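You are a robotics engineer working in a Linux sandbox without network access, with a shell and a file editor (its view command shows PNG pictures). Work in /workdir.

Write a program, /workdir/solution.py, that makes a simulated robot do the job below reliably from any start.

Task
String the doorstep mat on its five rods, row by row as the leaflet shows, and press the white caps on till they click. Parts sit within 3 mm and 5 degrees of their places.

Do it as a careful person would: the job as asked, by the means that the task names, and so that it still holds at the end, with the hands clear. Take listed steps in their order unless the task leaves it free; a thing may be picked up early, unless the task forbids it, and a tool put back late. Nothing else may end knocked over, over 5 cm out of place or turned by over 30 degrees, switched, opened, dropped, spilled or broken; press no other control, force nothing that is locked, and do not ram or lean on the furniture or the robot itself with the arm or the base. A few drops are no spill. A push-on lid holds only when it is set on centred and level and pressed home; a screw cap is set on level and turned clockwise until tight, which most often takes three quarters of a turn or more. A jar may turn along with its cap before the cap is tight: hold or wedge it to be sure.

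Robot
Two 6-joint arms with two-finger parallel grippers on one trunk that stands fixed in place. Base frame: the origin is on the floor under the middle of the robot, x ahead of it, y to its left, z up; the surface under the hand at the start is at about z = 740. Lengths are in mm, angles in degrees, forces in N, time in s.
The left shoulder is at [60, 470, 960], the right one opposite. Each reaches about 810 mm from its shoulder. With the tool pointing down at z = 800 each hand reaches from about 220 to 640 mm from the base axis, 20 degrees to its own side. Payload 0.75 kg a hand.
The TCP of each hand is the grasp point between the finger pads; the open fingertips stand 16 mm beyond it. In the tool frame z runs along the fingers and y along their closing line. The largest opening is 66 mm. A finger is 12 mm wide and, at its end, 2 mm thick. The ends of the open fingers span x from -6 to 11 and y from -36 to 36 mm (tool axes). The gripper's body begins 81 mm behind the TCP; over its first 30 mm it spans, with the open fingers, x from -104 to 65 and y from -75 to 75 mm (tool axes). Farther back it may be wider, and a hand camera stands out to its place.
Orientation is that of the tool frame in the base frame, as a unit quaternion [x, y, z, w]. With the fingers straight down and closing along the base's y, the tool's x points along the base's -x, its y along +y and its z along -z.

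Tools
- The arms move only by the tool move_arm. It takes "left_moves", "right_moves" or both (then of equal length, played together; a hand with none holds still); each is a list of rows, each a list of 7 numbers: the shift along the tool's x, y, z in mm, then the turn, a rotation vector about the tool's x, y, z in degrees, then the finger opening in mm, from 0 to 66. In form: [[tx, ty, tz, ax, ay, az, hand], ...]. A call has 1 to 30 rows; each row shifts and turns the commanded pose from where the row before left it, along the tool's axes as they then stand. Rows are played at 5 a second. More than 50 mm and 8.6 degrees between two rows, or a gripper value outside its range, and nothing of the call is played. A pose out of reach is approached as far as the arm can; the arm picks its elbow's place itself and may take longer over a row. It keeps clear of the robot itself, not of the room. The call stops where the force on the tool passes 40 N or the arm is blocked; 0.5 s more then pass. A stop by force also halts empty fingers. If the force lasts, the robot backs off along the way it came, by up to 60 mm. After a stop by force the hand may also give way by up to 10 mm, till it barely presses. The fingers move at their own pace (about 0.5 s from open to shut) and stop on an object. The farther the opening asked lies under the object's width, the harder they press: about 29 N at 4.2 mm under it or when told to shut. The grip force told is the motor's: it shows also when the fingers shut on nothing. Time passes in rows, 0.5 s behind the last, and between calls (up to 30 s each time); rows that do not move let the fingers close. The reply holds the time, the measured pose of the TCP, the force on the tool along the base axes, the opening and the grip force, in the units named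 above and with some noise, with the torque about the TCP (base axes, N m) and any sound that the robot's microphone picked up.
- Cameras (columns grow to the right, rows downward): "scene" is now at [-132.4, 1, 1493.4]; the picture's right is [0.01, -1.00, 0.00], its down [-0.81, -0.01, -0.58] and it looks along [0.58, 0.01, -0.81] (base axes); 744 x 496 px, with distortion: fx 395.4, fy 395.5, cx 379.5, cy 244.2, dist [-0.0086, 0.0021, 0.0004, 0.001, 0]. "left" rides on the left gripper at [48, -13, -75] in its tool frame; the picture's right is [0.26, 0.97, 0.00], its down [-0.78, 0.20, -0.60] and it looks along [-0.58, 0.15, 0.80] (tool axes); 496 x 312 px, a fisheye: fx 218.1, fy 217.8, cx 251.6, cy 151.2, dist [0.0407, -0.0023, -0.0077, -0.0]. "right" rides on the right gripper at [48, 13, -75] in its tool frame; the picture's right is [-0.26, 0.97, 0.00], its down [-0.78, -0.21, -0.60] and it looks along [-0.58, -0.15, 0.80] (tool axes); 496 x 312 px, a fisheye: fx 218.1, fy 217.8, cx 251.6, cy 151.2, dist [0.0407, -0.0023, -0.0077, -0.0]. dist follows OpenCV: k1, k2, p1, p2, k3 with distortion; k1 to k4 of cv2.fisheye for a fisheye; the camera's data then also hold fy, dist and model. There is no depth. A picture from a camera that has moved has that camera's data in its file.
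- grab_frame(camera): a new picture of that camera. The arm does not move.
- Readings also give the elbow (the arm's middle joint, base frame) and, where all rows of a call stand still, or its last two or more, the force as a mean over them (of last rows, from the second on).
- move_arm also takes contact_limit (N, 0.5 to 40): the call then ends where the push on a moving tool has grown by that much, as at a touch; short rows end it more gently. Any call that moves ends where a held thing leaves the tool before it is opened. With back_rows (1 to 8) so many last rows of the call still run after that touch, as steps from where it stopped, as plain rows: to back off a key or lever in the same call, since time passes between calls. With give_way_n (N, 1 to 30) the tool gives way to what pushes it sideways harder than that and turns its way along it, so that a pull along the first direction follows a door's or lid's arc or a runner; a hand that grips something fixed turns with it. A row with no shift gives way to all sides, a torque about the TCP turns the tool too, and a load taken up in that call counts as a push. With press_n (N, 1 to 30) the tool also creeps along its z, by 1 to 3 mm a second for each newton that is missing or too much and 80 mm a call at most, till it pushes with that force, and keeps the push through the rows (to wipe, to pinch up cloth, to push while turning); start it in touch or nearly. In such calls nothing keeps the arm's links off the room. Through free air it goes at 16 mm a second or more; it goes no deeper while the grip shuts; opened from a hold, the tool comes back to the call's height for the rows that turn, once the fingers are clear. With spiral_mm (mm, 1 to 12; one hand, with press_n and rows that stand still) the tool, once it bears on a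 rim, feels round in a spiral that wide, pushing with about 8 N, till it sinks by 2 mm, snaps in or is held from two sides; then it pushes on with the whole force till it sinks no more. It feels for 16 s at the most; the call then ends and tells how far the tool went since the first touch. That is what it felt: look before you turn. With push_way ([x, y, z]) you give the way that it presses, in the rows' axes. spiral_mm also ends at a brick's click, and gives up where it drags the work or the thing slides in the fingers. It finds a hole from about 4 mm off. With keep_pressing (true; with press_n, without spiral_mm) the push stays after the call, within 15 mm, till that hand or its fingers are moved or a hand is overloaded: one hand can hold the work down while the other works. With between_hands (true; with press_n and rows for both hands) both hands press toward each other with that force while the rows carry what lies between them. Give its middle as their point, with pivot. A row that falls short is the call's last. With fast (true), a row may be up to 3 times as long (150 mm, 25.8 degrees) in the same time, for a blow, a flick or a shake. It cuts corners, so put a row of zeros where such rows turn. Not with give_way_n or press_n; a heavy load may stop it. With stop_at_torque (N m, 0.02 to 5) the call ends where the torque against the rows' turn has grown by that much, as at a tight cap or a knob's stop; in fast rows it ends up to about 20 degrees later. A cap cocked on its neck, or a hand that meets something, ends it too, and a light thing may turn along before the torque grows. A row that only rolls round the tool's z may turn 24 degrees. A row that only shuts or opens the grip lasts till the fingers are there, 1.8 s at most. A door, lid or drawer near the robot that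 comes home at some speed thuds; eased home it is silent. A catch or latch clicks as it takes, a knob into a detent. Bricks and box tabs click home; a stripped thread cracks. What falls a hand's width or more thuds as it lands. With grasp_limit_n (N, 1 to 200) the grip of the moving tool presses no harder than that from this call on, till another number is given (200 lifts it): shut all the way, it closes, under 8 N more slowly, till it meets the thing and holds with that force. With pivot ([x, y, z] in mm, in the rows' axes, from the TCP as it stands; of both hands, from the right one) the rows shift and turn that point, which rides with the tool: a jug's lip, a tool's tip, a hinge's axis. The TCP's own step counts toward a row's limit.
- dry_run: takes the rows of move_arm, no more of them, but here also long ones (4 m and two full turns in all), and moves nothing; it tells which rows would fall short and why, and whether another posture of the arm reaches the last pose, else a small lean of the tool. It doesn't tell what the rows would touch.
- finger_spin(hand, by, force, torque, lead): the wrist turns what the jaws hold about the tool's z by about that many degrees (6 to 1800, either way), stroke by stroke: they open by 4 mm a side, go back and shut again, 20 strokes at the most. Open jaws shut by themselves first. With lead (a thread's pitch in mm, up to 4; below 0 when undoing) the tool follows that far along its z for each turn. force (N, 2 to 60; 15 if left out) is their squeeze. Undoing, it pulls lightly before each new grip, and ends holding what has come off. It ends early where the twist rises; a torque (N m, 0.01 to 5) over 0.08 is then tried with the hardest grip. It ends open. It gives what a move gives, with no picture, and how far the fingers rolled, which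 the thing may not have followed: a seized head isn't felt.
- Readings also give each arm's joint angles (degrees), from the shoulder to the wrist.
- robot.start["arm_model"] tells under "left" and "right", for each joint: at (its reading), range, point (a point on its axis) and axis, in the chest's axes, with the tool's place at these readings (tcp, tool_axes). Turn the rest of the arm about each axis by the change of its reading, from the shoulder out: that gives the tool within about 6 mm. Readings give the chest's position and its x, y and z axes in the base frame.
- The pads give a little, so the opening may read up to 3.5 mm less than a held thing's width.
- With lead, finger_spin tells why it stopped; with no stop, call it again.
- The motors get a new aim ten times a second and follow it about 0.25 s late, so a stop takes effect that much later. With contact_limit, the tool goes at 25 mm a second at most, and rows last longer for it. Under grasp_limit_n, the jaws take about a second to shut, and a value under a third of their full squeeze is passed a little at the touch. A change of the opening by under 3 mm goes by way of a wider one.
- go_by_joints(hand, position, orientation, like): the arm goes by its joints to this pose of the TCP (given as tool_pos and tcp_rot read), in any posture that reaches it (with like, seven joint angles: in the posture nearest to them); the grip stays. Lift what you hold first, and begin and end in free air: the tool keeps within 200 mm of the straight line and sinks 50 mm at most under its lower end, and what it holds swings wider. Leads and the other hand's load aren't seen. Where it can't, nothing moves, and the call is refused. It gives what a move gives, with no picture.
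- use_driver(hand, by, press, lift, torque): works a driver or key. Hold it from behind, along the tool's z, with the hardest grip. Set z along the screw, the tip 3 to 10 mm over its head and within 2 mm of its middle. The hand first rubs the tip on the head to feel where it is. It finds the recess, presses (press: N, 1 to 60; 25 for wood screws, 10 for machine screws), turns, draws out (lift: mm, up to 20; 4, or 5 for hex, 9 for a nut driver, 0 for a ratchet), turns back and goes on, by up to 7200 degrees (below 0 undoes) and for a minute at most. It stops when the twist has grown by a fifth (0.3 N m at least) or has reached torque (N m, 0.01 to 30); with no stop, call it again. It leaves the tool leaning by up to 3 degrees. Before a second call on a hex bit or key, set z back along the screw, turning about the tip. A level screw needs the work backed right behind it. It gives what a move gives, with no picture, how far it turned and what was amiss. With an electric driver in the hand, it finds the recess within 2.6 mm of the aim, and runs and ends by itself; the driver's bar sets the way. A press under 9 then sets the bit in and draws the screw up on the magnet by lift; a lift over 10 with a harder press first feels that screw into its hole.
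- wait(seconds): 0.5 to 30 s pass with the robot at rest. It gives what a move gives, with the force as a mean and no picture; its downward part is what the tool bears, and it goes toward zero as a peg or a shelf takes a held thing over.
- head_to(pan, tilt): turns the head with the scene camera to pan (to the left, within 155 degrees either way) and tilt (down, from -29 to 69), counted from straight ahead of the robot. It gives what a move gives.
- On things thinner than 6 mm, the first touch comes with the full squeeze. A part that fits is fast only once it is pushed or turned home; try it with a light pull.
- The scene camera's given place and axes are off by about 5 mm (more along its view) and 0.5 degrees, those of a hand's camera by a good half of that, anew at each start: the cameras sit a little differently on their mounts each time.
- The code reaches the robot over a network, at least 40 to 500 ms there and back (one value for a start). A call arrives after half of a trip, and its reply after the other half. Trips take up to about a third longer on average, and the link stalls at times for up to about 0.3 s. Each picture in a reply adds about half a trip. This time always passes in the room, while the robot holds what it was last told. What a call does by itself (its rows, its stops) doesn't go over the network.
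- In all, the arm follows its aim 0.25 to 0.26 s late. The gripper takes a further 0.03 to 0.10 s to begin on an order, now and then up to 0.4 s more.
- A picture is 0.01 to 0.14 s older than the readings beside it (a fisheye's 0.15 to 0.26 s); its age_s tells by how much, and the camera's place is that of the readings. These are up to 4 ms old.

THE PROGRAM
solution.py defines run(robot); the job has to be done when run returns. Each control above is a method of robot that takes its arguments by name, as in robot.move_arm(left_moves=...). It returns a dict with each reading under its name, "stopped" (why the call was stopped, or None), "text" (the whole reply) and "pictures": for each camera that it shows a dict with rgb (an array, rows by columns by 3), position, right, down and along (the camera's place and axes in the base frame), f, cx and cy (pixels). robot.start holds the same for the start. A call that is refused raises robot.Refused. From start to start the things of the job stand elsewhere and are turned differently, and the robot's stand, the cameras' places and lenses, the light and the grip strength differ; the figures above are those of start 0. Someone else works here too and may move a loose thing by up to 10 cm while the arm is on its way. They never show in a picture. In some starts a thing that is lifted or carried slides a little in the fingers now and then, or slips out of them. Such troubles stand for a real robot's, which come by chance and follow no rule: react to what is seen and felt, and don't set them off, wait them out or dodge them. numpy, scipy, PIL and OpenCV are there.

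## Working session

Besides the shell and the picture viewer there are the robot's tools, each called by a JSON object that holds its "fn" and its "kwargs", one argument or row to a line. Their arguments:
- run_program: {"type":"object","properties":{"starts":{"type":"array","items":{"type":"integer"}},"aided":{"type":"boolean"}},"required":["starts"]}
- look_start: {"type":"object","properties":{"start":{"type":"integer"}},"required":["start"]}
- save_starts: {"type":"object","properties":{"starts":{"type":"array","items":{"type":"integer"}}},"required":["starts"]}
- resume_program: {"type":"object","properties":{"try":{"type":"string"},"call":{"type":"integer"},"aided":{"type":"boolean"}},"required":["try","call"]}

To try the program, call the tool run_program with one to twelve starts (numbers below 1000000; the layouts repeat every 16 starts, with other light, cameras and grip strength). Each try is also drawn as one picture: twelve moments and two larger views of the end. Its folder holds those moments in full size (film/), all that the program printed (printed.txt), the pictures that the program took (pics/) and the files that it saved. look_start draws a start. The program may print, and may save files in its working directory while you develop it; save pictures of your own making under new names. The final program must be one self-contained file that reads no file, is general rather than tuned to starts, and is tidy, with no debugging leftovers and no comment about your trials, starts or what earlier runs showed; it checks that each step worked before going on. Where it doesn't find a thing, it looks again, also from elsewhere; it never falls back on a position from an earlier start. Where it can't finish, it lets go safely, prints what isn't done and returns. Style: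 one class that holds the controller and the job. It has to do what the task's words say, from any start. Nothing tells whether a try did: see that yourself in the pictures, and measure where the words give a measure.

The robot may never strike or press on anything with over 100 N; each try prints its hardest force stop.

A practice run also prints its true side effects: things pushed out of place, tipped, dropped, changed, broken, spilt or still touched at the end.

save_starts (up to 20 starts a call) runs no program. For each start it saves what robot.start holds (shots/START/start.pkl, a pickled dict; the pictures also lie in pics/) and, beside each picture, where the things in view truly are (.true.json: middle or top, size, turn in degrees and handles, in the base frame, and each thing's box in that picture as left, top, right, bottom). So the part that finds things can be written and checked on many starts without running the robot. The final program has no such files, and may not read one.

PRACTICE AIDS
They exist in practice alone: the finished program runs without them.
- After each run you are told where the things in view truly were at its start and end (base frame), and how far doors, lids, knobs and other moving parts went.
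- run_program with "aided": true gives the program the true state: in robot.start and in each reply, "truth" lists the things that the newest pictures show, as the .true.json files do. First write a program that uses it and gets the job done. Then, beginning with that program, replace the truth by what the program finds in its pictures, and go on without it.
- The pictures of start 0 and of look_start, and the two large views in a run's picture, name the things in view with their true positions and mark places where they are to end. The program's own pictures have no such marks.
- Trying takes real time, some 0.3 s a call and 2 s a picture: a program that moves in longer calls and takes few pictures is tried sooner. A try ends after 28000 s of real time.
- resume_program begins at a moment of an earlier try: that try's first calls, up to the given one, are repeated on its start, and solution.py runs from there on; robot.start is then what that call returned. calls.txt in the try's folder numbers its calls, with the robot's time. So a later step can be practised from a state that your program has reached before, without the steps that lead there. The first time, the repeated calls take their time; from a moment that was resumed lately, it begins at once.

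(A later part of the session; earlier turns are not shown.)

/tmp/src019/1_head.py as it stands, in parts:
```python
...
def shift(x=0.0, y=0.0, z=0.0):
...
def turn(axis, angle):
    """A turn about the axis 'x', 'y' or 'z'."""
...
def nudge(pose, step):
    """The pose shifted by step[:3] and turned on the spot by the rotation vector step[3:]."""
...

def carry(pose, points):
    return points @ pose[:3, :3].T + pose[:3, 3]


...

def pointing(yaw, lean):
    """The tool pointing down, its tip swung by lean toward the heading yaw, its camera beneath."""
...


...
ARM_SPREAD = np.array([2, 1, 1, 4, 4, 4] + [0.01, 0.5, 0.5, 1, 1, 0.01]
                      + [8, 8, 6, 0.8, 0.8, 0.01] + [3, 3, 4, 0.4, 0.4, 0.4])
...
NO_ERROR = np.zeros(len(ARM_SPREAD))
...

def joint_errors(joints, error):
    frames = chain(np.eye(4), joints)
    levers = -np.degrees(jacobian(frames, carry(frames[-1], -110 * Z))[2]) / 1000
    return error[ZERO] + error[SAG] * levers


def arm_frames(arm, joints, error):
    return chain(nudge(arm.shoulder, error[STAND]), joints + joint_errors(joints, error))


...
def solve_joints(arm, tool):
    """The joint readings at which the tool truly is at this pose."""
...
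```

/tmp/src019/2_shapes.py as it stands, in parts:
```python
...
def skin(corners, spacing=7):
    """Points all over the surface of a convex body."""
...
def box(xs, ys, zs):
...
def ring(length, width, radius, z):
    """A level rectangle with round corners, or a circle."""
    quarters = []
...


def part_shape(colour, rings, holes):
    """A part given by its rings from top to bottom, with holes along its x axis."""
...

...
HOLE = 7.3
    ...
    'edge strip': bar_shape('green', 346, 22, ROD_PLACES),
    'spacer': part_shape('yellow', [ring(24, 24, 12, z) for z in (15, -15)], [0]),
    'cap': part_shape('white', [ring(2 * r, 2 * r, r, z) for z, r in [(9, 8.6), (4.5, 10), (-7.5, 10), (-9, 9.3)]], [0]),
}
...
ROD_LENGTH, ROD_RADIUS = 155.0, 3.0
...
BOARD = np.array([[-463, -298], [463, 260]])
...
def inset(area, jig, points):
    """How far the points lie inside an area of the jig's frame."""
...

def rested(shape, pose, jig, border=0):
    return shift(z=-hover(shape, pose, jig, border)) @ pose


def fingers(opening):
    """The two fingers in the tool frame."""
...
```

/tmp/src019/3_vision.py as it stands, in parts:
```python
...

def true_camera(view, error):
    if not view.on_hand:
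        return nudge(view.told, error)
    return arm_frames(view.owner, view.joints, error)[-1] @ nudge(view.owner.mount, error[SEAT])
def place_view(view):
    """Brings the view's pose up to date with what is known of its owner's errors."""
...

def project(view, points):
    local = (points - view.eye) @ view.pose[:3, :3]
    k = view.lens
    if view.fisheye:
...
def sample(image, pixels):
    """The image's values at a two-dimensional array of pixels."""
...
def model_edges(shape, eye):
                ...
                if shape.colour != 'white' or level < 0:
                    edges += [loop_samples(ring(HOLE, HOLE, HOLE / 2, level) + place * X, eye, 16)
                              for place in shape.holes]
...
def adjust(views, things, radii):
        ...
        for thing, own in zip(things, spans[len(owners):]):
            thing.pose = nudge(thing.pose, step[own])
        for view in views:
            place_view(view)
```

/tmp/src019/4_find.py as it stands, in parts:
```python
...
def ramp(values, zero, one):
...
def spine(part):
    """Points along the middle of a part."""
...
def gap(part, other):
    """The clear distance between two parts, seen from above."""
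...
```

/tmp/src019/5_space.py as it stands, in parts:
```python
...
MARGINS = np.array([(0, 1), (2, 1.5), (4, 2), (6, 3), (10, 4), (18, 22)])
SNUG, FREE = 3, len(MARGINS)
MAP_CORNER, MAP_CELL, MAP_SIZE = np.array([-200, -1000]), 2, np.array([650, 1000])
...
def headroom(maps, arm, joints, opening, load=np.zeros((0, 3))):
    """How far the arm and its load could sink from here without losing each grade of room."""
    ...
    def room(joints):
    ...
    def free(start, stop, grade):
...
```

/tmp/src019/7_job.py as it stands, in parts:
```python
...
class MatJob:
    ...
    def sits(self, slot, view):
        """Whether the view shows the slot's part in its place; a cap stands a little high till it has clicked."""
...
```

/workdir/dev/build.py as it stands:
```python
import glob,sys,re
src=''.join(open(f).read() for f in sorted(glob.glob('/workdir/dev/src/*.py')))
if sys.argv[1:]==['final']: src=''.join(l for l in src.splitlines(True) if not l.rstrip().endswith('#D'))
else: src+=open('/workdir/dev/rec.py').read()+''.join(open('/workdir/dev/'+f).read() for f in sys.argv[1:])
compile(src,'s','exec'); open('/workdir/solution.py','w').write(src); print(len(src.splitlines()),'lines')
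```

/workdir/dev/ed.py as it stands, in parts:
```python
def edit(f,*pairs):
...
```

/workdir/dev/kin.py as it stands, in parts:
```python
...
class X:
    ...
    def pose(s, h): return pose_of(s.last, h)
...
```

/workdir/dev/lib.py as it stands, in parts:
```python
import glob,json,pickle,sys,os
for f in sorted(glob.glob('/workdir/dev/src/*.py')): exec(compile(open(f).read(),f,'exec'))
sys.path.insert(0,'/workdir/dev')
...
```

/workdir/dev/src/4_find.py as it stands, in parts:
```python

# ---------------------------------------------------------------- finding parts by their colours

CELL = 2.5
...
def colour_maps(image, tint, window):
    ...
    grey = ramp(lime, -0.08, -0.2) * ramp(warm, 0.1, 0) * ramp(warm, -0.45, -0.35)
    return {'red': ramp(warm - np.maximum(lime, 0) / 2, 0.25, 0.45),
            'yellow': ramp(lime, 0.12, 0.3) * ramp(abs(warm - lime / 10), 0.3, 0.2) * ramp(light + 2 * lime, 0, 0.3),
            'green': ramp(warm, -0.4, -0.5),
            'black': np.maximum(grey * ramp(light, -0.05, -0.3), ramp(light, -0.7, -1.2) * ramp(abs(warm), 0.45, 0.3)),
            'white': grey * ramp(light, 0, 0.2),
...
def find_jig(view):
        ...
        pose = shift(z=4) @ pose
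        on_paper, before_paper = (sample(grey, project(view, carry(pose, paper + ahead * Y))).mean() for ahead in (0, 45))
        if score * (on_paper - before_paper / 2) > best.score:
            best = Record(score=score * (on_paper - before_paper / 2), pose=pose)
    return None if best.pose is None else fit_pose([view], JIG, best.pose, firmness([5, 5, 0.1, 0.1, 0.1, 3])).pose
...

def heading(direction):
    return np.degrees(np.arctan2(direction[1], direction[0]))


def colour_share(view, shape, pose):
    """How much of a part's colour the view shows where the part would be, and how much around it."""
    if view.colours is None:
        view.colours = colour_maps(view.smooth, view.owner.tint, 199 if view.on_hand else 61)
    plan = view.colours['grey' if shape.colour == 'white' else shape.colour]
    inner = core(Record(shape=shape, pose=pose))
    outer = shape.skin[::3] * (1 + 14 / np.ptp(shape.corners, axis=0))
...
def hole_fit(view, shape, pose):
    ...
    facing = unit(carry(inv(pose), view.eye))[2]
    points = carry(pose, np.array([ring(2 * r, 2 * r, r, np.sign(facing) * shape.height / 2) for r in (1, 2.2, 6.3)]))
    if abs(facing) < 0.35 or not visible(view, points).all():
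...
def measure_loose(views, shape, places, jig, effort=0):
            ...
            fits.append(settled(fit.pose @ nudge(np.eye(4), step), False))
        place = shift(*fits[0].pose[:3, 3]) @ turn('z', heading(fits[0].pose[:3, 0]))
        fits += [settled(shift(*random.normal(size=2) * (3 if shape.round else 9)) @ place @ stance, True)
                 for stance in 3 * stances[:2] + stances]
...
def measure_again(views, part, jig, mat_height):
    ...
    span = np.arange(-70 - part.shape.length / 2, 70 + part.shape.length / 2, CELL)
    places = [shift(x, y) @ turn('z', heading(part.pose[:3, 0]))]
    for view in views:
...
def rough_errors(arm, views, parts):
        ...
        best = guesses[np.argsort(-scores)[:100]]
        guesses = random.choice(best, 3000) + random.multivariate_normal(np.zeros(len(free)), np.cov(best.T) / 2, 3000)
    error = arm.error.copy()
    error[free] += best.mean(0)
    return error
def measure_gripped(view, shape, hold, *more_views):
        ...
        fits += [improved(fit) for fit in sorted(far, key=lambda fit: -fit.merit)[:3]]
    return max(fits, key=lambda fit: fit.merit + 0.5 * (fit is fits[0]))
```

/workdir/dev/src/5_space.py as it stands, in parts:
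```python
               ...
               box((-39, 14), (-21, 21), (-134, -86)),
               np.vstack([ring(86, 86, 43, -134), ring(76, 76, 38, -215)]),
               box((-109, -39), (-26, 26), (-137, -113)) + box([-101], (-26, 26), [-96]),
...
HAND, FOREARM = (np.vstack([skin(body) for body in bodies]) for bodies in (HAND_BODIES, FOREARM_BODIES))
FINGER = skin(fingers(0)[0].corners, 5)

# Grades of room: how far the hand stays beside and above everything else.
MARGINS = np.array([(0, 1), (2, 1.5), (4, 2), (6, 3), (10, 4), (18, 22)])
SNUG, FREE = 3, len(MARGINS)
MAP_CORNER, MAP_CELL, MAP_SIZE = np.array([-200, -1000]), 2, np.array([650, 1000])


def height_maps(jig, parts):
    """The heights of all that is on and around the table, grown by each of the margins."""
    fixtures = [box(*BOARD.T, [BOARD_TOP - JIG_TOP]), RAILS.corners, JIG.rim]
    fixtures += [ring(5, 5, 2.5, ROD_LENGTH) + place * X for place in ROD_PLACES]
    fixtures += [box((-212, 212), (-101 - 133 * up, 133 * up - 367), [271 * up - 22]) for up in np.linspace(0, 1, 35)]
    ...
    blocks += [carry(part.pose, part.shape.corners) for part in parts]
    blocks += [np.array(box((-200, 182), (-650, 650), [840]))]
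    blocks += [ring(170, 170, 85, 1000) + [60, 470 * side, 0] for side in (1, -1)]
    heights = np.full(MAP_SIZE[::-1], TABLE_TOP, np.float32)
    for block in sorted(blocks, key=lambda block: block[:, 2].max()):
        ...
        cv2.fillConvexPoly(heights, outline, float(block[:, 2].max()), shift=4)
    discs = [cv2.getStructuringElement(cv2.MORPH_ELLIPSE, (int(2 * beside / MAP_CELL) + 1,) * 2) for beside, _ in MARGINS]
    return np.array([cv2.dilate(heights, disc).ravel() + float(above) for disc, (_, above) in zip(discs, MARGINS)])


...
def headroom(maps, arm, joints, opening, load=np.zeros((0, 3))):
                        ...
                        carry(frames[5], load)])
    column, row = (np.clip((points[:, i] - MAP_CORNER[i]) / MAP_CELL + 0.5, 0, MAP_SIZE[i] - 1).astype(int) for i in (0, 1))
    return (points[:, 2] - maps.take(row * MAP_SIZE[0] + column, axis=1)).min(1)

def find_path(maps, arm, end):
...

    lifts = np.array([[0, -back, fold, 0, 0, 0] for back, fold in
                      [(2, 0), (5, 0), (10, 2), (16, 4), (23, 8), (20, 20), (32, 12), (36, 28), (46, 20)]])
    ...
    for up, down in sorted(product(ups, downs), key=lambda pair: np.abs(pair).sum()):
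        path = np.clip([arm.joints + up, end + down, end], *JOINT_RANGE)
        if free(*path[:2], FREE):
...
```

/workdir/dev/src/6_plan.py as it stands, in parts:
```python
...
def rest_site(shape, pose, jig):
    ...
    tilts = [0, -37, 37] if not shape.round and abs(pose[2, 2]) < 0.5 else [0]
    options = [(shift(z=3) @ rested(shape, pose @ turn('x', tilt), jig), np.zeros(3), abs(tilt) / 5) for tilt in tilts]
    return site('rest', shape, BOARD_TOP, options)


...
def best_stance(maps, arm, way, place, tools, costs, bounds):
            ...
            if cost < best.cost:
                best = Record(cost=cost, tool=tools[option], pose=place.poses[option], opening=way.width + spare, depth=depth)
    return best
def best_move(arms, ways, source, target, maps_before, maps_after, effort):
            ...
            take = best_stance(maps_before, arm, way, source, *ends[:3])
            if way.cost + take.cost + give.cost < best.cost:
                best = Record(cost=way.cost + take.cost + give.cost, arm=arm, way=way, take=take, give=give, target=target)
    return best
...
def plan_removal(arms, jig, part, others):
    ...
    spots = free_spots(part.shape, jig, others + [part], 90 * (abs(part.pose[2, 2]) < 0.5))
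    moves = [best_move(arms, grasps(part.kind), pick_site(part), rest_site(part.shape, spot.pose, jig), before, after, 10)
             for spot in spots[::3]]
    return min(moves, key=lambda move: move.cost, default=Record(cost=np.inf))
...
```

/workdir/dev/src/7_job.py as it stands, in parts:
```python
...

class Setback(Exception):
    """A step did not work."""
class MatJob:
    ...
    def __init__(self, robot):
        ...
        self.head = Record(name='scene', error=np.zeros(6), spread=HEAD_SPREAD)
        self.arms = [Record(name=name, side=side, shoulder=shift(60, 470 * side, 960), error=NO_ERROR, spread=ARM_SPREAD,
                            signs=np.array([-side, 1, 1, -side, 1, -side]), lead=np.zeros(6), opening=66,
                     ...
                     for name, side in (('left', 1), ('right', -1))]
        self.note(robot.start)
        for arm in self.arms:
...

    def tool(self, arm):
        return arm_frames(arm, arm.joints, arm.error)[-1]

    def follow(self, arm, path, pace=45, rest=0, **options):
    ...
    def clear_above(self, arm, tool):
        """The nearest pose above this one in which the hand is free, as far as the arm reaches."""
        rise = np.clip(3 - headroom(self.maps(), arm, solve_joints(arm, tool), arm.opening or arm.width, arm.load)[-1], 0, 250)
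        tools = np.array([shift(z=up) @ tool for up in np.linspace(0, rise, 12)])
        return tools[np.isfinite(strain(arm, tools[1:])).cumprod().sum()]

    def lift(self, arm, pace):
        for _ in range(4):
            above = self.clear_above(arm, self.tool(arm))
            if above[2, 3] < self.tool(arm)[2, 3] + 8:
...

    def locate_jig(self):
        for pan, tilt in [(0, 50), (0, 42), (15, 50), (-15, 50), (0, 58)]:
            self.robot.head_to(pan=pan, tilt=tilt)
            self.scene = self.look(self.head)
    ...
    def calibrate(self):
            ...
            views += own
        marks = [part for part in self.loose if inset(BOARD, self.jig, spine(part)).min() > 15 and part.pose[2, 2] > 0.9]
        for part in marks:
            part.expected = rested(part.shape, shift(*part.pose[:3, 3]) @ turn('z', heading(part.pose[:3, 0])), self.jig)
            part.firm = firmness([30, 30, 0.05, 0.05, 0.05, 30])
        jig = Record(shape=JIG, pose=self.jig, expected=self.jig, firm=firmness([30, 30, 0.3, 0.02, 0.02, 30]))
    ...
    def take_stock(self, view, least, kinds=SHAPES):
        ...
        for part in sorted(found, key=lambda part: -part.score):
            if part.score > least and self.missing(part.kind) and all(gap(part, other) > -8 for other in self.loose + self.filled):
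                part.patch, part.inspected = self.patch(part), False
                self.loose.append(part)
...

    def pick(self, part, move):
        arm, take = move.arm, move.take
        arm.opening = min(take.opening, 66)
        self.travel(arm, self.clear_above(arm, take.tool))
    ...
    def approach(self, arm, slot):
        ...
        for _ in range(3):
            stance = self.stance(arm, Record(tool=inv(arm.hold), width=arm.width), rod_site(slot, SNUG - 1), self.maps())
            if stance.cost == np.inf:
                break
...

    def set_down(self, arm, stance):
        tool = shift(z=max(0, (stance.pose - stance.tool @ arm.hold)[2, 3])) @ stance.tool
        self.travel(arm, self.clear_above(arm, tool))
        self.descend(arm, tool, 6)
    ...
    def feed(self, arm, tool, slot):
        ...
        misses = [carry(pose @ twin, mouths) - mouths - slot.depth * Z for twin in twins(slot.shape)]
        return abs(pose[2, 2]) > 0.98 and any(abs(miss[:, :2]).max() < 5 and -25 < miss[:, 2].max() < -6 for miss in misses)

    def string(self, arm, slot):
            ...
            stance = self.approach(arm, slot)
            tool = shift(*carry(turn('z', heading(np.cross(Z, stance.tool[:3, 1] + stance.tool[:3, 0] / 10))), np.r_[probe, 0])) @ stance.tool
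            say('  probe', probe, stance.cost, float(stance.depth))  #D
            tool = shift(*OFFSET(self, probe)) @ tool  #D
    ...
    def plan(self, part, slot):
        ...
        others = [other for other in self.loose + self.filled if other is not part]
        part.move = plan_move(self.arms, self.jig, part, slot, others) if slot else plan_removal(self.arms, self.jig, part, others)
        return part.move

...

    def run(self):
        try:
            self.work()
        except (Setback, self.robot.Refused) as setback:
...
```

```bash
cd /workdir/dev; export OMP_NUM_THREADS=1; cat > /tmp/e2.py <<'EOF'
from ed import edit
edit('1_head.py',
'''def carry(pose, points):
''','''def carry(pose, points):
    """The points moved by the pose."""
''',
'''def joint_errors(joints, error):
''','''def joint_errors(joints, error):
    """By how much the joints truly stand off their readings."""
''',
'''def arm_frames(arm, joints, error):
''','''def arm_frames(arm, joints, error):
    """The true frames of an arm at these joint readings."""
''')
edit('2_shapes.py',
'''def part_shape(''','''def circle(radius, z):
    return ring(2 * radius, 2 * radius, radius, z)


def part_shape(''',
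'''A level rectangle with round corners, or a circle.''','''A level rectangle with round corners.''',
'[ring(24, 24, 12, z) for z','[circle(12, z) for z',
'[ring(2 * r, 2 * r, r, z) for z, r in [(9, 8.6), (4.5, 10), (-7.5, 10), (-9, 9.3)]]','[circle(8.6, 9), circle(10, 4.5), circle(10, -7.5), circle(9.3, -9)]',
'''def rested(shape, pose, jig, border=0):
''','''def rested(shape, pose, jig, border=0):
    """The pose, raised or lowered till the part touches table or board."""
''')
edit('3_vision.py',
'ring(HOLE, HOLE, HOLE / 2, level)','circle(HOLE / 2, level)',
'''def true_camera(view, error):
''','''def true_camera(view, error):
    """The camera's pose, if its owner has these errors."""
''',
'''def project(view, points):
''','''def project(view, points):
    """The pixels at which the view shows the points."""
''')
edit('4_find.py',
'''    return {'red':''','''    dark = ramp(light, -0.7, -1.2) * ramp(abs(warm), 0.45, 0.3)
    return {'red':''',
'''-0.3), ramp(light, -0.7, -1.2) * ramp(abs(warm), 0.45, 0.3)),''','''-0.3), dark),''',
'''        on_paper, before_paper = (sample(grey, project(view, carry(pose, paper + ahead * Y))).mean() for ahead in (0, 45))
''','''        on_paper, before_paper = (sample(grey, project(view, carry(pose, paper + ahead * Y))).mean()
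                                  for ahead in (0, 45))
''',
'[ring(2 * r, 2 * r, r, np.sign(facing) * shape.height / 2) for r in (1, 2.2, 6.3)]','[circle(radius, np.sign(facing) * shape.height / 2) for radius in (1, 2.2, 6.3)]',
'''        guesses = random.choice(best, 3000) + random.multivariate_normal(np.zeros(len(free)), np.cov(best.T) / 2, 3000)
''','''        guesses = random.choice(best, 3000)
        guesses += random.multivariate_normal(np.zeros(len(free)), np.cov(best.T) / 2, len(guesses))
''',
'''(fit is fits[0]))
''','''(fit is fits[0]))


''',
'''
# ---------------------------------------------------------------- finding parts''','''# ---------------------------------------------------------------- finding parts''')
edit('3_vision.py',
'''            thing.pose = nudge(thing.pose, step[own])
        for view in views:
            place_view(view)
''','''            thing.pose = nudge(thing.pose, step[own])
        for view in views:
            place_view(view)

''')
edit('5_space.py',
'[ring(86, 86, 43, -134), ring(76, 76, 38, -215)]','[circle(43, -134), circle(38, -215)]',
'ring(5, 5, 2.5, ROD_LENGTH)','circle(2.5, ROD_LENGTH)',
'''    blocks += [np.array(box((-200, 182), (-650, 650), [840]))]
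    blocks += [ring(170, 170, 85, 1000) + [60, 470 * side, 0] for side in (1, -1)]
''','''    blocks += ROBOT_BODIES
''',
'''FINGER = skin(fingers(0)[0].corners, 5)
''','''FINGER = skin(fingers(0)[0].corners, 5)

# The tops of the robot's stand and of its shoulders.
ROBOT_BODIES = [np.array(box((-200, 182), (-650, 650), [840])), *(circle(85, 1000) + [60, y, 0] for y in (470, -470))]
''',
'''    discs = [cv2.getStructuringElement(cv2.MORPH_ELLIPSE, (int(2 * beside / MAP_CELL) + 1,) * 2) for beside, _ in MARGINS]
    return np.array([cv2.dilate(heights, disc).ravel() + float(above) for disc, (_, above) in zip(discs, MARGINS)])
''','''    maps = []
    for beside, above in MARGINS:
        disc = cv2.getStructuringElement(cv2.MORPH_ELLIPSE, (int(2 * beside / MAP_CELL) + 1,) * 2)
        maps.append(cv2.dilate(heights, disc).ravel() + float(above))
    return np.array(maps)
''',
'''MAP_SIZE[i] - 1).astype(int) for i in (0, 1))''','''MAP_SIZE[i] - 1).astype(int)
                   for i in (0, 1))''',
('    lifts = np.array([[0, -back','        path = np.clip'),
'''    def ways_up(joints):
        return [lift for lift in LIFTS if room(joints + lift) == FREE and free(joints, joints + lift, room(joints) - 1)]

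    for up, down in sorted(product(ways_up(arm.joints), ways_up(end)), key=lambda pair: np.abs(pair).sum()):
''',
'''np.array([650, 1000])
''','''np.array([650, 1000])

# Turns of shoulder and elbow that raise the hand.
LIFTS = np.array([[0, -back, fold, 0, 0, 0] for back, fold in
                  [(2, 0), (5, 0), (10, 2), (16, 4), (23, 8), (20, 20), (32, 12), (36, 28), (46, 20)]])
''')
edit('6_plan.py',
'''    options = [(shift(z=3) @ rested(shape, pose @ turn('x', tilt), jig), np.zeros(3), abs(tilt) / 5) for tilt in tilts]
''','''    options = [(shift(z=3) @ rested(shape, pose @ turn('x', tilt), jig), np.zeros(3), abs(tilt) / 5)
               for tilt in tilts]
''',
'''pose=place.poses[option], opening=way.width + spare, depth=depth)''','''pose=place.poses[option], depth=depth,
                              opening=way.width + spare)''',
'''            if way.cost + take.cost + give.cost < best.cost:
                best = Record(cost=way.cost + take.cost + give.cost, arm=arm''','''            cost = way.cost + take.cost + give.cost
            if cost < best.cost:
                best = Record(cost=cost, arm=arm''',
'''    moves = [best_move(arms, grasps(part.kind), pick_site(part), rest_site(part.shape, spot.pose, jig), before, after, 10)
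''','''    source, ways = pick_site(part), grasps(part.kind)
    moves = [best_move(arms, ways, source, rest_site(part.shape, spot.pose, jig), before, after, 10)
''')
edit('7_job.py',
('        self.arms = [Record(name=name','        self.note(robot.start)'),
'''        self.arms = [new_arm('left', 1), new_arm('right', -1)]
''',
'''class Setback(Exception):''','''def new_arm(name, side):
    """What is known of an arm before its readings: its build, no errors and an empty hand."""
    return Record(name=name, side=side, shoulder=shift(60, 470 * side, 960), error=NO_ERROR, spread=ARM_SPREAD,
                  signs=np.array([-side, 1, 1, -side, 1, -side]), lead=np.zeros(6), opening=66,
                  part=None, way=None, hold=None, load=np.zeros((0, 3)))


class Setback(Exception):''',
'''        rise = np.clip(3 - headroom(self.maps(), arm, solve_joints(arm, tool), arm.opening or arm.width, arm.load)[-1], 0, 250)
        tools = np.array([shift(z=up) @ tool for up in np.linspace(0, rise, 12)])
''','''        sink = headroom(self.maps(), arm, solve_joints(arm, tool), arm.opening or arm.width, arm.load)[-1]
        tools = np.array([shift(z=up) @ tool for up in np.linspace(0, np.clip(3 - sink, 0, 250), 12)])
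''',
'''        marks = [part for part in self.loose if inset(BOARD, self.jig, spine(part)).min() > 15 and part.pose[2, 2] > 0.9]
''','''        marks = [part for part in self.loose
                 if inset(BOARD, self.jig, spine(part)).min() > 15 and part.pose[2, 2] > 0.9]
''',
'''            part.expected = rested(part.shape, shift(*part.pose[:3, 3]) @ turn('z', heading(part.pose[:3, 0])), self.jig)
''','''            part.expected = rested(part.shape, levelled(part.pose), self.jig)
''',
'''            if part.score > least and self.missing(part.kind) and all(gap(part, other) > -8 for other in self.loose + self.filled):
''','''            wanted = part.score > least and self.missing(part.kind)
            if wanted and all(gap(part, other) > -8 for other in self.loose + self.filled):
''',
'''            stance = self.stance(arm, Record(tool=inv(arm.hold), width=arm.width), rod_site(slot, SNUG - 1), self.maps())
''','''            way = Record(tool=inv(arm.hold), width=arm.width)
            stance = self.stance(arm, way, rod_site(slot, SNUG - 1), self.maps())
''',
'''        return abs(pose[2, 2]) > 0.98 and any(abs(miss[:, :2]).max() < 5 and -25 < miss[:, 2].max() < -6 for miss in misses)
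''','''        over_tips = any(abs(miss[:, :2]).max() < 5 and -25 < miss[:, 2].max() < -6 for miss in misses)
        return over_tips and abs(pose[2, 2]) > 0.98
''',
'''            tool = shift(*carry(turn('z', heading(np.cross(Z, stance.tool[:3, 1] + stance.tool[:3, 0] / 10))), np.r_[probe, 0])) @ stance.tool
''','''            along_gap = np.cross(Z, stance.tool[:3, 1] + stance.tool[:3, 0] / 10)
            tool = shift(*carry(turn('z', heading(along_gap)), np.r_[probe, 0])) @ stance.tool
''',
'''        part.move = plan_move(self.arms, self.jig, part, slot, others) if slot else plan_removal(self.arms, self.jig, part, others)
''','''        if slot:
            part.move = plan_move(self.arms, self.jig, part, slot, others)
        else:
            part.move = plan_removal(self.arms, self.jig, part, others)
''',
'''    def tool(self, arm):
''','''    def tool(self, arm):
        """Where the tool truly is."""
''',
'''    def lift(self, arm, pace):
''','''    def lift(self, arm, pace):
        """Takes the hand straight up till it is free."""
''',
'''    def locate_jig(self):
''','''    def locate_jig(self):
        """Turns the head till it sees the rods."""
''',
'''    def pick(self, part, move):
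''','''    def pick(self, part, move):
        """Grips a part as planned, lifts it and measures how it sits."""
''',
'''    def set_down(self, arm, stance):
''','''    def set_down(self, arm, stance):
        """Lays the held part on the board."""
''',
'''    def run(self):
''','''    def run(self):
        """Does the job, or says what is left of it, and takes the hands clear."""
''')
edit('4_find.py',
'''def heading(direction):
    return np.degrees(np.arctan2(direction[1], direction[0]))


''','',
'''        place = shift(*fits[0].pose[:3, 3]) @ turn('z', heading(fits[0].pose[:3, 0]))
''','''        place = levelled(fits[0].pose)
''',
'''[shift(x, y) @ turn('z', heading(part.pose[:3, 0]))]''','[levelled(part.pose)]')
edit('1_head.py',
'''def pointing(yaw, lean):''','''def heading(direction):
    return np.degrees(np.arctan2(direction[1], direction[0]))


def levelled(pose):
    """The upright pose with the same place and heading."""
    return shift(*pose[:3, 3]) @ turn('z', heading(pose[:3, 0]))


def pointing(yaw, lean):''')
EOF
PYTHONPATH=. python /tmp/e2.py; python build.py final; awk 'length>120' ../solution.py; python unused.py | grep -v nodoc; python t2.py | head -3; grep -n -B3 '^# -----' ../solution.py | head -60; python tplan.py 0 9
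```

```text
1633 lines
unused def __init__
unused local tool self
unused local station self
unused local presence self
unused local set_hold self
undefined set()
5 -3 [605.  82.] L32(l43/43 s40 q58 f0) [1.   0.09 0.  ] 31.2 8.60923076923077
5 -1.5 [606.5  82. ] L33(l43/43 s40 q58 f0) [1.   0.09 0.  ] 31.2 8.60923076923077
5 0 [608.  82.] L33(l43/43 s40 q58 f0) [ 1.   -0.    0.09] 31.2 8.60923076923077
19-X, Y, Z = np.eye(3)
20-
21-
22:# ---------------------------------------------------------------- poses
--
77-    return turn('z', yaw) @ turn('y', 180 - lean)
78-
79-
80:# ---------------------------------------------------------------- arms
--
166-    return joints + np.linalg.solve(slope.T @ slope + np.eye(6) / 0.06 ** 2, slope.T @ miss)
167-
168-
169:# ---------------------------------------------------------------- shapes
--
271-    return enters < leaves
272-
273-
274:# ---------------------------------------------------------------- cameras
--
344-    return cv2.remap(image, pixels.astype(np.float32), None, cv2.INTER_LINEAR, borderMode=cv2.BORDER_REPLICATE)
345-
346-
347:# ---------------------------------------------------------------- measuring poses by their edges
--
501-            place_view(view)
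502-
503-
504:# ---------------------------------------------------------------- finding parts by their colours
--
758-    return max(fits, key=lambda fit: fit.merit + 0.5 * (fit is fits[0]))
759-
760-
761:# ---------------------------------------------------------------- room to move
--
844-    return None
845-
846-
847:# ---------------------------------------------------------------- choosing grasps
--
1039-    return slots
1040-
1041-
1042:# ---------------------------------------------------------------- the job
0:  b:L3(l43/43 s20 q57 f11) b:L12(l0/0 s-0 q87 @366,103)R8(l43/43 s10 q43 f62) s:L6(l0/0 s-2 q88 @366,103)R1(l30/30 s2 q79 f11) s:L1(l30/30 s2 q72 f0) r:R16(l23/15 s-0 q56 @406,23)L7(l50/50 s-0 q37 f47) r:R3(l25/25 s10 q45 f38) b:L2(l35/35 s-0 q45 f15) b:L7(l0/0 s-0 q87 @366,103)R2(l43/43 s10 q44 f8) s:L6(l0/0 s1 q77 @366,63)R1(l20/20 s-5 q63 f0) s:L1(l30/30 s2 q72 f0) r:R8(l50/50 s40 q35 f20) r:R2(l20/20 s-20 q42 f0) e:L19(l26/20 s-0 q64 @406,-16)R4(l50/50 s10 q39 f0) c:R8(l0/0 s-2 q65 @406,-56)L3(l20/20 s-7 q59 f0) c:R10(l50/50 s6 q43 f0) c:R4(l40/40 s4 q56 f0) t7
9:  b:L9(l44/43 s40 q66 f0) b:R35(l50/50 s40 q45 f104) s:L7(l10/10 s-4 q59 @446,33)R1(l30/30 s2 q69 f11) s:L1(l20/20 s-5 q66 f18) r:R9(l0/0 s10 q53 @446,-47)L4(l43/43 s10 q47 f32) r:R3(l35/35 s20 q45 f27) b:L1(l25/25 s-0 q47 f14) b:L11(l50/50 s40 q39 f39) s:L6(l10/10 s-4 q59 @446,33)R1(l30/30 s2 q69 f0) s:L1(l20/20 s-5 q60 f0) r:R7(l0/0 s10 q53 @446,-47)L2(l43/43 s-0 q46 f0) r:R2(l43/43 s-0 q49 f0) e:L3(l50/50 s-0 q41 f0) c:R8(l0/0 s-2 q61 @406,-46)L2(l20/20 s-7 q61 f0) c:R8(l0/0 s-2 q61 @406,-46)L3(l30/30 s5 q67 f0) c:R6(l50/50 s8 q53 f0) t8
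```

```bash
cd /workdir/dev; export OMP_NUM_THREADS=1; sed -i "s#glob.glob('/workdir/dev/src/\*.py')#glob.glob(os.environ.get('SRC','/workdir/dev/src')+'/*.py')#" lib.py; python tplan.py $(seq 0 15) | sed 's/ t[0-9]*$//' > /tmp/p_new.txt; SRC=/tmp/src019 python tplan.py $(seq 0 15) | sed 's/ t[0-9]*$//' > /tmp/p_old.txt; diff /tmp/p_old.txt /tmp/p_new.txt; grep -c FAIL /tmp/p_new.txt; python build.py final; grep -n 'say(\|KEEP\|CALLS\|MOVES\|OFFSET\|truth\|open(' ../solution.py
```

```text
0
1633 lines
```

{"fn": "run_program", "kwargs": {
  "starts": [1600,1617,1634,1651,1668,1685,1702,1719]
}}

```text
start 1600: the program ran to its end; ended at 1543 s after 952 calls; force stops 0; side effects: none; picture: runs/020_start1600/film.png
truly, at the start (base frame, mm): black mat link middle [392.0, 174.0, 764.0], turned -12.0 degrees; black mat link middle [345.0, 262.0, 764.0], turned -40.0 degrees; round spacer middle [358.0, 472.0, 755.0], turned -46.0 degrees; red mat link middle [313.0, -248.0, 764.0], turned -118.0 degrees; red mat link middle [665.0, -311.0, 764.0], turned -67.0 degrees; round spacer middle [556.0, 247.0, 764.0], turned -109.0 degrees; black mat link middle [569.0, 305.0, 764.0], turned 13.0 degrees; black mat link middle [687.0, 262.0, 764.0], turned -53.0 degrees; round spacer middle [562.0, 466.0, 755.0], turned 136.0 degrees; red mat link middle [357.0, -45.0, 764.0], turned 119.0 degrees; red mat link middle [543.0, -387.0, 764.0], turned 42.0 degrees; round spacer middle [598.0, 413.0, 764.0], turned -80.0 degrees; long edge strip middle [481.0, 13.0, 760.0], turned 88.0 degrees; rod cap middle [336.0, -469.0, 758.0], turned -17.0 degrees; rod cap middle [441.0, -391.0, 758.0], turned 74.0 degrees; rod cap middle [443.0, -508.0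, 749.0], turned 115.0 degrees
truly, at the end (base frame, mm): black mat link middle [556.0, -56.0, 794.0], turned -90.0 degrees; black mat link middle [556.0, -57.0, 854.0], turned 90.0 degrees; round spacer middle [557.0, 143.0, 884.0], turned -13.0 degrees; red mat link middle [556.0, -137.0, 884.0], turned 90.0 degrees; red mat link middle [556.0, 24.0, 824.0], turned 90.0 degrees; round spacer middle [557.0, -176.0, 794.0], turned -100.0 degrees; black mat link middle [557.0, 104.0, 854.0], turned -90.0 degrees; black mat link middle [557.0, 104.0, 794.0], turned -90.0 degrees; round spacer middle [556.0, -176.0, 854.0], turned -13.0 degrees; red mat link middle [557.0, 24.0, 884.0], turned 90.0 degrees; red mat link middle [556.0, -137.0, 824.0], turned 90.0 degrees; round spacer middle [557.0, 143.0, 824.0], turned -52.0 degrees; long edge strip middle [556.0, -17.0, 910.0], turned 90.0 degrees; rod cap middle [556.0, -176.0, 931.0], turned -30.0 degrees; rod cap middle [556.0, 144.0, 931.0], turned -130.0 degrees; rod cap middle [556.0, -96.0, 931.0], turned -131.0 degrees

start 1617: the program ran to its end; ended at 1337 s after 913 calls; force stops 0; side effects: none; picture: runs/020_start1617/film.png
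truly, at the start (base frame, mm): black mat link middle [317.0, 414.0, 764.0], turned -60.0 degrees; black mat link middle [486.0, 463.0, 762.0], turned 48.0 degrees; round spacer middle [575.0, 446.0, 764.0], turned 36.0 degrees; red mat link middle [348.0, -236.0, 764.0], turned 86.0 degrees; red mat link middle [511.0, -496.0, 762.0], turned -95.0 degrees; round spacer middle [680.0, 303.0, 764.0], turned 32.0 degrees; black mat link middle [488.0, 205.0, 764.0], turned -89.0 degrees; black mat link middle [531.0, 298.0, 764.0], turned 95.0 degrees; round spacer middle [681.0, 237.0, 764.0], turned -25.0 degrees; red mat link middle [614.0, -179.0, 764.0], turned 88.0 degrees; red mat link middle [476.0, -197.0, 764.0], turned 144.0 degrees; round spacer middle [351.0, 178.0, 764.0], turned 131.0 degrees; long edge strip middle [434.0, 110.0, 760.0], turned 93.0 degrees; rod cap middle [334.0, -386.0, 758.0], turned 61.0 degrees; rod cap middle [473.0, -311.0, 758.0], turned -74.0 degrees; rod cap middle [527.0, -343.0, 758.0], turned 89.0 degrees
truly, at the end (base frame, mm): black mat link middle [556.0, -57.0, 854.0], turned -90.0 degrees; black mat link middle [556.0, 102.0, 854.0], turned -90.0 degrees; round spacer middle [556.0, 142.0, 884.0], turned -112.0 degrees; red mat link middle [556.0, 22.0, 884.0], turned -90.0 degrees; red mat link middle [556.0, -138.0, 884.0], turned 90.0 degrees; round spacer middle [557.0, 142.0, 824.0], turned 29.0 degrees; black mat link middle [557.0, 102.0, 794.0], turned -90.0 degrees; black mat link middle [557.0, -57.0, 794.0], turned 90.0 degrees; round spacer middle [557.0, -177.0, 794.0], turned -90.0 degrees; red mat link middle [556.0, 23.0, 824.0], turned 89.0 degrees; red mat link middle [556.0, -137.0, 824.0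], turned -90.0 degrees; round spacer middle [557.0, -177.0, 854.0], turned 126.0 degrees; long edge strip middle [556.0, -18.0, 910.0], turned 90.0 degrees; rod cap middle [556.0, -177.0, 931.0], turned 54.0 degrees; rod cap middle [556.0, 143.0, 931.0], turned 79.0 degrees; rod cap middle [556.0, 63.0, 931.0], turned 87.0 degrees

start 1634: the program ran to its end; ended at 1440 s after 926 calls; force stops 0; side effects: none; picture: runs/020_start1634/film.png
truly, at the start (base frame, mm): black mat link middle [427.0, 289.0, 764.0], turned -95.0 degrees; black mat link middle [678.0, 363.0, 764.0], turned 77.0 degrees; round spacer middle [480.0, 484.0, 755.0], turned -62.0 degrees; red mat link middle [398.0, -292.0, 764.0], turned -117.0 degrees; red mat link middle [648.0, -282.0, 764.0], turned 180.0 degrees; round spacer middle [562.0, 329.0, 764.0], turned -127.0 degrees; black mat link middle [494.0, 431.0, 764.0], turned -7.0 degrees; black mat link middle [563.0, 233.0, 764.0], turned -105.0 degrees; round spacer middle [326.0, 158.0, 764.0], turned -92.0 degrees; red mat link middle [300.0, -436.0, 764.0], turned -77.0 degrees; red mat link middle [305.0, -161.0, 764.0], turned 90.0 degrees; round spacer middle [364.0, 357.0, 764.0], turned 87.0 degrees; long edge strip middle [396.0, -17.0, 760.0], turned -90.0 degrees; rod cap middle [311.0, -293.0, 758.0], turned -148.0 degrees; rod cap middle [392.0, -436.0, 758.0], turned -80.0 degrees; rod cap middle [475.0, -453.0, 758.0], turned -89.0 degrees
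truly, at the end (base frame, mm): black mat link middle [556.0, -57.0, 794.0], turned -90.0 degrees; black mat link middle [556.0, 102.0, 854.0], turned -90.0 degrees; round spacer middle [556.0, 142.0, 884.0], turned -81.0 degrees; red mat link middle [555.0, -138.0, 824.0], turned -90.0 degrees; red mat link middle [556.0, 22.0, 824.0], turned -90.0 degrees; round spacer middle [555.0, -177.0, 794.0], turned -174.0 degrees; black mat link middle [556.0, -58.0, 854.0], turned 90.0 degrees; black mat link middle [556.0, 103.0, 794.0], turned -90.0 degrees; round spacer middle [556.0, 143.0, 824.0], turned 42.0 degrees; red mat link middle [555.0, -138.0, 884.0], turned 90.0 degrees; red mat link middle [556.0, 23.0, 884.0], turned 90.0 degrees; round spacer middle [555.0, -177.0, 854.0], turned 23.0 degrees; long edge strip middle [555.0, -18.0, 910.0], turned -90.0 degrees; rod cap middle [556.0, -97.0, 931.0], turned -94.0 degrees; rod cap middle [556.0, -177.0, 931.0], turned 69.0 degrees; rod cap middle [556.0, -17.0, 931.0], turned -10.0 degrees

start 1651: the program ran to its end; ended at 1416 s after 883 calls; force stops 0; side effects: none; picture: runs/020_start1651/film.png
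truly, at the start (base frame, mm): black mat link middle [349.0, 488.0, 755.0], turned -171.0 degrees; black mat link middle [633.0, 292.0, 764.0], turned -95.0 degrees; round spacer middle [421.0, 169.0, 764.0], turned 37.0 degrees; red mat link middle [451.0, -499.0, 761.0], turned 34.0 degrees; red mat link middle [436.0, -302.0, 764.0], turned -90.0 degrees; round spacer middle [377.0, 156.0, 764.0], turned 166.0 degrees; black mat link middle [394.0, 257.0, 764.0], turned 178.0 degrees; black mat link middle [551.0, 441.0, 764.0], turned -162.0 degrees; round spacer middle [442.0, 322.0, 764.0], turned 175.0 degrees; red mat link middle [669.0, -446.0, 764.0], turned -76.0 degrees; red mat link middle [303.0, -366.0, 764.0], turned 91.0 degrees; round spacer middle [498.0, 145.0, 764.0], turned 157.0 degrees; long edge strip middle [413.0, -69.0, 760.0], turned 67.0 degrees; rod cap middle [401.0, -256.0, 758.0], turned -176.0 degrees; rod cap middle [440.0, -404.0, 758.0], turned 177.0 degrees; rod cap middle [476.0, -407.0, 758.0], turned -90.0 degrees
truly, at the end (base frame, mm): black mat link middle [557.0, -57.0, 854.0], turned -90.0 degrees; black mat link middle [556.0, 103.0, 794.0], turned -90.0 degrees; round spacer middle [556.0, 142.0, 824.0], turned 19.0 degrees; red mat link middle [556.0, 22.0, 884.0], turned 90.0 degrees; red mat link middle [556.0, 23.0, 824.0], turned -90.0 degrees; round spacer middle [556.0, -177.0, 854.0], turned 171.0 degrees; black mat link middle [556.0, -57.0, 794.0], turned -90.0 degrees; black mat link middle [557.0, 103.0, 854.0], turned 90.0 degrees; round spacer middle [556.0, 142.0, 884.0], turned 132.0 degrees; red mat link middle [556.0, -137.0, 824.0], turned 90.0 degrees; red mat link middle [556.0, -137.0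, 884.0], turned -90.0 degrees; round spacer middle [556.0, -178.0, 794.0], turned -166.0 degrees; long edge strip middle [556.0, -18.0, 910.0], turned 90.0 degrees; rod cap middle [556.0, 63.0, 931.0], turned -104.0 degrees; rod cap middle [556.0, -177.0, 931.0], turned -62.0 degrees; rod cap middle [556.0, -17.0, 931.0], turned 9.0 degrees

start 1668: the program ran to its end; ended at 2622 s after 1423 calls; force stops 5, the hardest at 40 N; side effects: none; picture: runs/020_start1668/film.png
truly, at the start (base frame, mm): black mat link middle [352.0, 414.0, 764.0], turned -88.0 degrees; black mat link middle [444.0, 511.0, 762.0], turned 38.0 degrees; round spacer middle [525.0, 225.0, 764.0], turned -21.0 degrees; red mat link middle [435.0, -231.0, 764.0], turned -99.0 degrees; red mat link middle [527.0, -157.0, 764.0], turned 93.0 degrees; round spacer middle [548.0, 532.0, 755.0], turned -109.0 degrees; black mat link middle [736.0, 323.0, 764.0], turned -70.0 degrees; black mat link middle [612.0, 348.0, 764.0], turned -100.0 degrees; round spacer middle [363.0, 303.0, 764.0], turned -175.0 degrees; red mat link middle [666.0, -262.0, 764.0], turned 13.0 degrees; red mat link middle [363.0, -313.0, 764.0], turned 82.0 degrees; round spacer middle [484.0, 315.0, 764.0], turned 132.0 degrees; long edge strip middle [403.0, 75.0, 760.0], turned -109.0 degrees; rod cap middle [512.0, -512.0, 749.0], turned -173.0 degrees; rod cap middle [507.0, -384.0, 758.0], turned -145.0 degrees; rod cap middle [548.0, -344.0, 758.0], turned -63.0 degrees
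truly, at the end (base frame, mm): black mat link middle [606.0, -7.0, 794.0], turned 90.0 degrees; black mat link middle [606.0, 153.0, 854.0], turned 90.0 degrees; round spacer middle [606.0, -127.0, 794.0], turned -56.0 degrees; red mat link middle [605.0, 73.0, 884.0], turned -90.0 degrees; red mat link middle [606.0, 73.0, 824.0], turned 90.0 degrees; round spacer middle [605.0, 193.0, 884.0], turned -94.0 degrees; black mat link middle [606.0, -6.0, 854.0], turned -90.0 degrees; black mat link middle [606.0, 154.0, 794.0], turned -90.0 degrees; round spacer middle [606.0, -127.0, 854.0], turned 151.0 degrees; red mat link middle [606.0, -86.0, 824.0], turned 90.0 degrees; red mat link middle [606.0, -86.0, 884.0], turned -90.0 degrees; round spacer middle [606.0, 193.0, 824.0], turned 64.0 degrees; long edge strip middle [606.0, 34.0, 910.0], turned 90.0 degrees; rod cap middle [606.0, -127.0, 931.0], turned -67.0 degrees; rod cap middle [606.0, 33.0, 931.0], turned -116.0 degrees; rod cap middle [606.0, 193.0, 931.0], turned 100.0 degrees

start 1685: the program ran to its end; ended at 1605 s after 867 calls; force stops 0; side effects: none; picture: runs/020_start1685/film.png
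truly, at the start (base frame, mm): black mat link middle [416.0, 268.0, 764.0], turned 38.0 degrees; black mat link middle [608.0, 82.0, 764.0], turned 90.0 degrees; round spacer middle [467.0, 112.0, 764.0], turned -27.0 degrees; red mat link middle [455.0, -162.0, 764.0], turned -83.0 degrees; red mat link middle [481.0, -427.0, 764.0], turned 140.0 degrees; round spacer middle [567.0, 284.0, 764.0], turned -131.0 degrees; black mat link middle [547.0, 195.0, 764.0], turned 12.0 degrees; black mat link middle [657.0, 277.0, 764.0], turned -30.0 degrees; round spacer middle [365.0, 439.0, 764.0], turned 121.0 degrees; red mat link middle [330.0, -41.0, 764.0], turned -85.0 degrees; red mat link middle [689.0, -315.0, 764.0], turned 123.0 degrees; round spacer middle [648.0, 359.0, 764.0], turned -123.0 degrees; long edge strip middle [396.0, -17.0, 760.0], turned -90.0 degrees; rod cap middle [361.0, -316.0, 758.0], turned -70.0 degrees; rod cap middle [407.0, -447.0, 758.0], turned -75.0 degrees; rod cap middle [412.0, -541.0, 749.0], turned -32.0 degrees
truly, at the end (base frame, mm): black mat link middle [556.0, -57.0, 854.0], turned 90.0 degrees; black mat link middle [556.0, 103.0, 794.0], turned 91.0 degrees; round spacer middle [556.0, -176.0, 794.0], turned -31.0 degrees; red mat link middle [556.0, 24.0, 824.0], turned -90.0 degrees; red mat link middle [556.0, -136.0, 884.0], turned 90.0 degrees; round spacer middle [556.0, 144.0, 824.0], turned -141.0 degrees; black mat link middle [556.0, -57.0, 794.0], turned -90.0 degrees; black mat link middle [556.0, 103.0, 854.0], turned -90.0 degrees; round spacer middle [556.0, 143.0, 884.0], turned 127.0 degrees; red mat link middle [556.0, 23.0, 884.0], turned -90.0 degrees; red mat link middle [556.0, -137.0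, 824.0], turned -90.0 degrees; round spacer middle [556.0, -176.0, 854.0], turned 168.0 degrees; long edge strip middle [556.0, -17.0, 910.0], turned -90.0 degrees; rod cap middle [556.0, 143.0, 931.0], turned 132.0 degrees; rod cap middle [556.0, -17.0, 931.0], turned 29.0 degrees; rod cap middle [556.0, -177.0, 931.0], turned -21.0 degrees

start 1702: the program ran to its end; ended at 1409 s after 928 calls; force stops 0; side effects: none; picture: runs/020_start1702/film.png
truly, at the start (base frame, mm): black mat link middle [322.0, 435.0, 764.0], turned -122.0 degrees; black mat link middle [432.0, 623.0, 764.0], turned -7.0 degrees; round spacer middle [577.0, 580.0, 764.0], turned -129.0 degrees; red mat link middle [377.0, -275.0, 764.0], turned -16.0 degrees; red mat link middle [304.0, -103.0, 764.0], turned 84.0 degrees; round spacer middle [472.0, 258.0, 764.0], turned 63.0 degrees; black mat link middle [334.0, 195.0, 764.0], turned 115.0 degrees; black mat link middle [605.0, 479.0, 764.0], turned -78.0 degrees; round spacer middle [469.0, 378.0, 764.0], turned -111.0 degrees; red mat link middle [442.0, -102.0, 764.0], turned 18.0 degrees; red mat link middle [567.0, -191.0, 764.0], turned 98.0 degrees; round spacer middle [440.0, 443.0, 764.0], turned 18.0 degrees; long edge strip middle [396.0, 183.0, 760.0], turned -90.0 degrees; rod cap middle [285.0, -242.0, 750.0], turned -88.0 degrees; rod cap middle [372.0, -156.0, 758.0], turned 5.0 degrees; rod cap middle [416.0, -199.0, 758.0], turned 143.0 degrees
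truly, at the end (base frame, mm): black mat link middle [556.0, 302.0, 854.0], turned -90.0 degrees; black mat link middle [556.0, 142.0, 854.0], turned 90.0 degrees; round spacer middle [556.0, 342.0, 884.0], turned -130.0 degrees; red mat link middle [556.0, 62.0, 884.0], turned -90.0 degrees; red mat link middle [556.0, 222.0, 884.0], turned 90.0 degrees; round spacer middle [556.0, 23.0, 794.0], turned 35.0 degrees; black mat link middle [557.0, 143.0, 794.0], turned 90.0 degrees; black mat link middle [557.0, 303.0, 794.0], turned -90.0 degrees; round spacer middle [557.0, 342.0, 824.0], turned -114.0 degrees; red mat link middle [556.0, 62.0, 824.0], turned 90.0 degrees; red mat link middle [557.0, 223.0, 824.0], turned -90.0 degrees; round spacer middle [556.0, 22.0, 854.0], turned 62.0 degrees; long edge strip middle [556.0, 182.0, 910.0], turned -90.0 degrees; rod cap middle [556.0, 22.0, 931.0], turned -153.0 degrees; rod cap middle [556.0, 342.0, 931.0], turned 13.0 degrees; rod cap middle [556.0, 262.0, 931.0], turned -107.0 degrees

start 1719: the program ran to its end; ended at 1402 s after 926 calls; force stops 0; side effects: none; picture: runs/020_start1719/film.png
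truly, at the start (base frame, mm): black mat link middle [476.0, 338.0, 764.0], turned 37.0 degrees; black mat link middle [617.0, 119.0, 764.0], turned -80.0 degrees; round spacer middle [333.0, 371.0, 764.0], turned 21.0 degrees; red mat link middle [622.0, -412.0, 752.0], turned -9.0 degrees; red mat link middle [494.0, -399.0, 762.0], turned -110.0 degrees; round spacer middle [391.0, 356.0, 764.0], turned 102.0 degrees; black mat link middle [636.0, 343.0, 764.0], turned -159.0 degrees; black mat link middle [387.0, 572.0, 761.0], turned 149.0 degrees; round spacer middle [400.0, 465.0, 764.0], turned -116.0 degrees; red mat link middle [506.0, -202.0, 764.0], turned -90.0 degrees; red mat link middle [318.0, -222.0, 764.0], turned 78.0 degrees; round spacer middle [487.0, 489.0, 764.0], turned 165.0 degrees; long edge strip middle [396.0, 83.0, 760.0], turned -90.0 degrees; rod cap middle [380.0, -281.0, 758.0], turned 9.0 degrees; rod cap middle [416.0, -235.0, 758.0], turned 170.0 degrees; rod cap middle [490.0, -293.0, 758.0], turned -179.0 degrees
truly, at the end (base frame, mm): black mat link middle [556.0, 203.0, 854.0], turned -90.0 degrees; black mat link middle [556.0, 203.0, 794.0], turned -90.0 degrees; round spacer middle [556.0, -76.0, 854.0], turned 83.0 degrees; red mat link middle [556.0, -36.0, 884.0], turned 90.0 degrees; red mat link middle [556.0, 124.0, 884.0], turned -90.0 degrees; round spacer middle [556.0, -77.0, 794.0], turned 171.0 degrees; black mat link middle [557.0, 43.0, 794.0], turned 90.0 degrees; black mat link middle [556.0, 43.0, 854.0], turned -90.0 degrees; round spacer middle [556.0, 243.0, 884.0], turned 34.0 degrees; red mat link middle [556.0, 124.0, 824.0], turned -90.0 degrees; red mat link middle [556.0, -36.0, 824.0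], turned 90.0 degrees; round spacer middle [556.0, 244.0, 824.0], turned 172.0 degrees; long edge strip middle [557.0, 83.0, 910.0], turned -90.0 degrees; rod cap middle [556.0, -77.0, 931.0], turned -74.0 degrees; rod cap middle [556.0, 163.0, 931.0], turned -5.0 degrees; rod cap middle [556.0, 83.0, 931.0], turned -56.0 degrees
```

```bash
cd /workdir/runs; for d in 020_*; do echo $d $(cat $d/printed.txt | head -3) $(ls $d/film | wc -l); done; ls 020_start1668 020_start1668/film; head -20 020_start1668/calls.txt; grep -n -i 'stop' 020_start1668/calls.txt | head -20
```

```text
020_start1600 12
020_start1617 12
020_start1634 12
020_start1651 12
020_start1668 12
020_start1685 12
020_start1702 12
020_start1719 12
020_start1668:
calls.txt
film
film.png
pics
printed.txt
solution.py

020_start1668/film:
00_0s.png
01_233s.png
02_636s.png
03_1165s.png
04_1420s.png
05_1796s.png
06_2042s.png
07_2132s.png
08_2205s.png
09_2372s.png
10_2479s.png
11_2622s.png
1 3.4 s move_arm
2 7.0 s move_arm
3 8.2 s head_to
4 8.3 s grab_frame
5 13.0 s move_arm
6 13.1 s grab_frame
7 15.1 s move_arm
8 15.2 s grab_frame
9 17.2 s move_arm
10 17.3 s grab_frame
11 19.3 s move_arm
12 19.4 s grab_frame
13 22.0 s move_arm
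14 22.0 s grab_frame
15 24.6 s move_arm
16 24.7 s grab_frame
17 27.1 s move_arm
18 27.2 s grab_frame
19 30.1 s move_arm
20 30.1 s grab_frame
```

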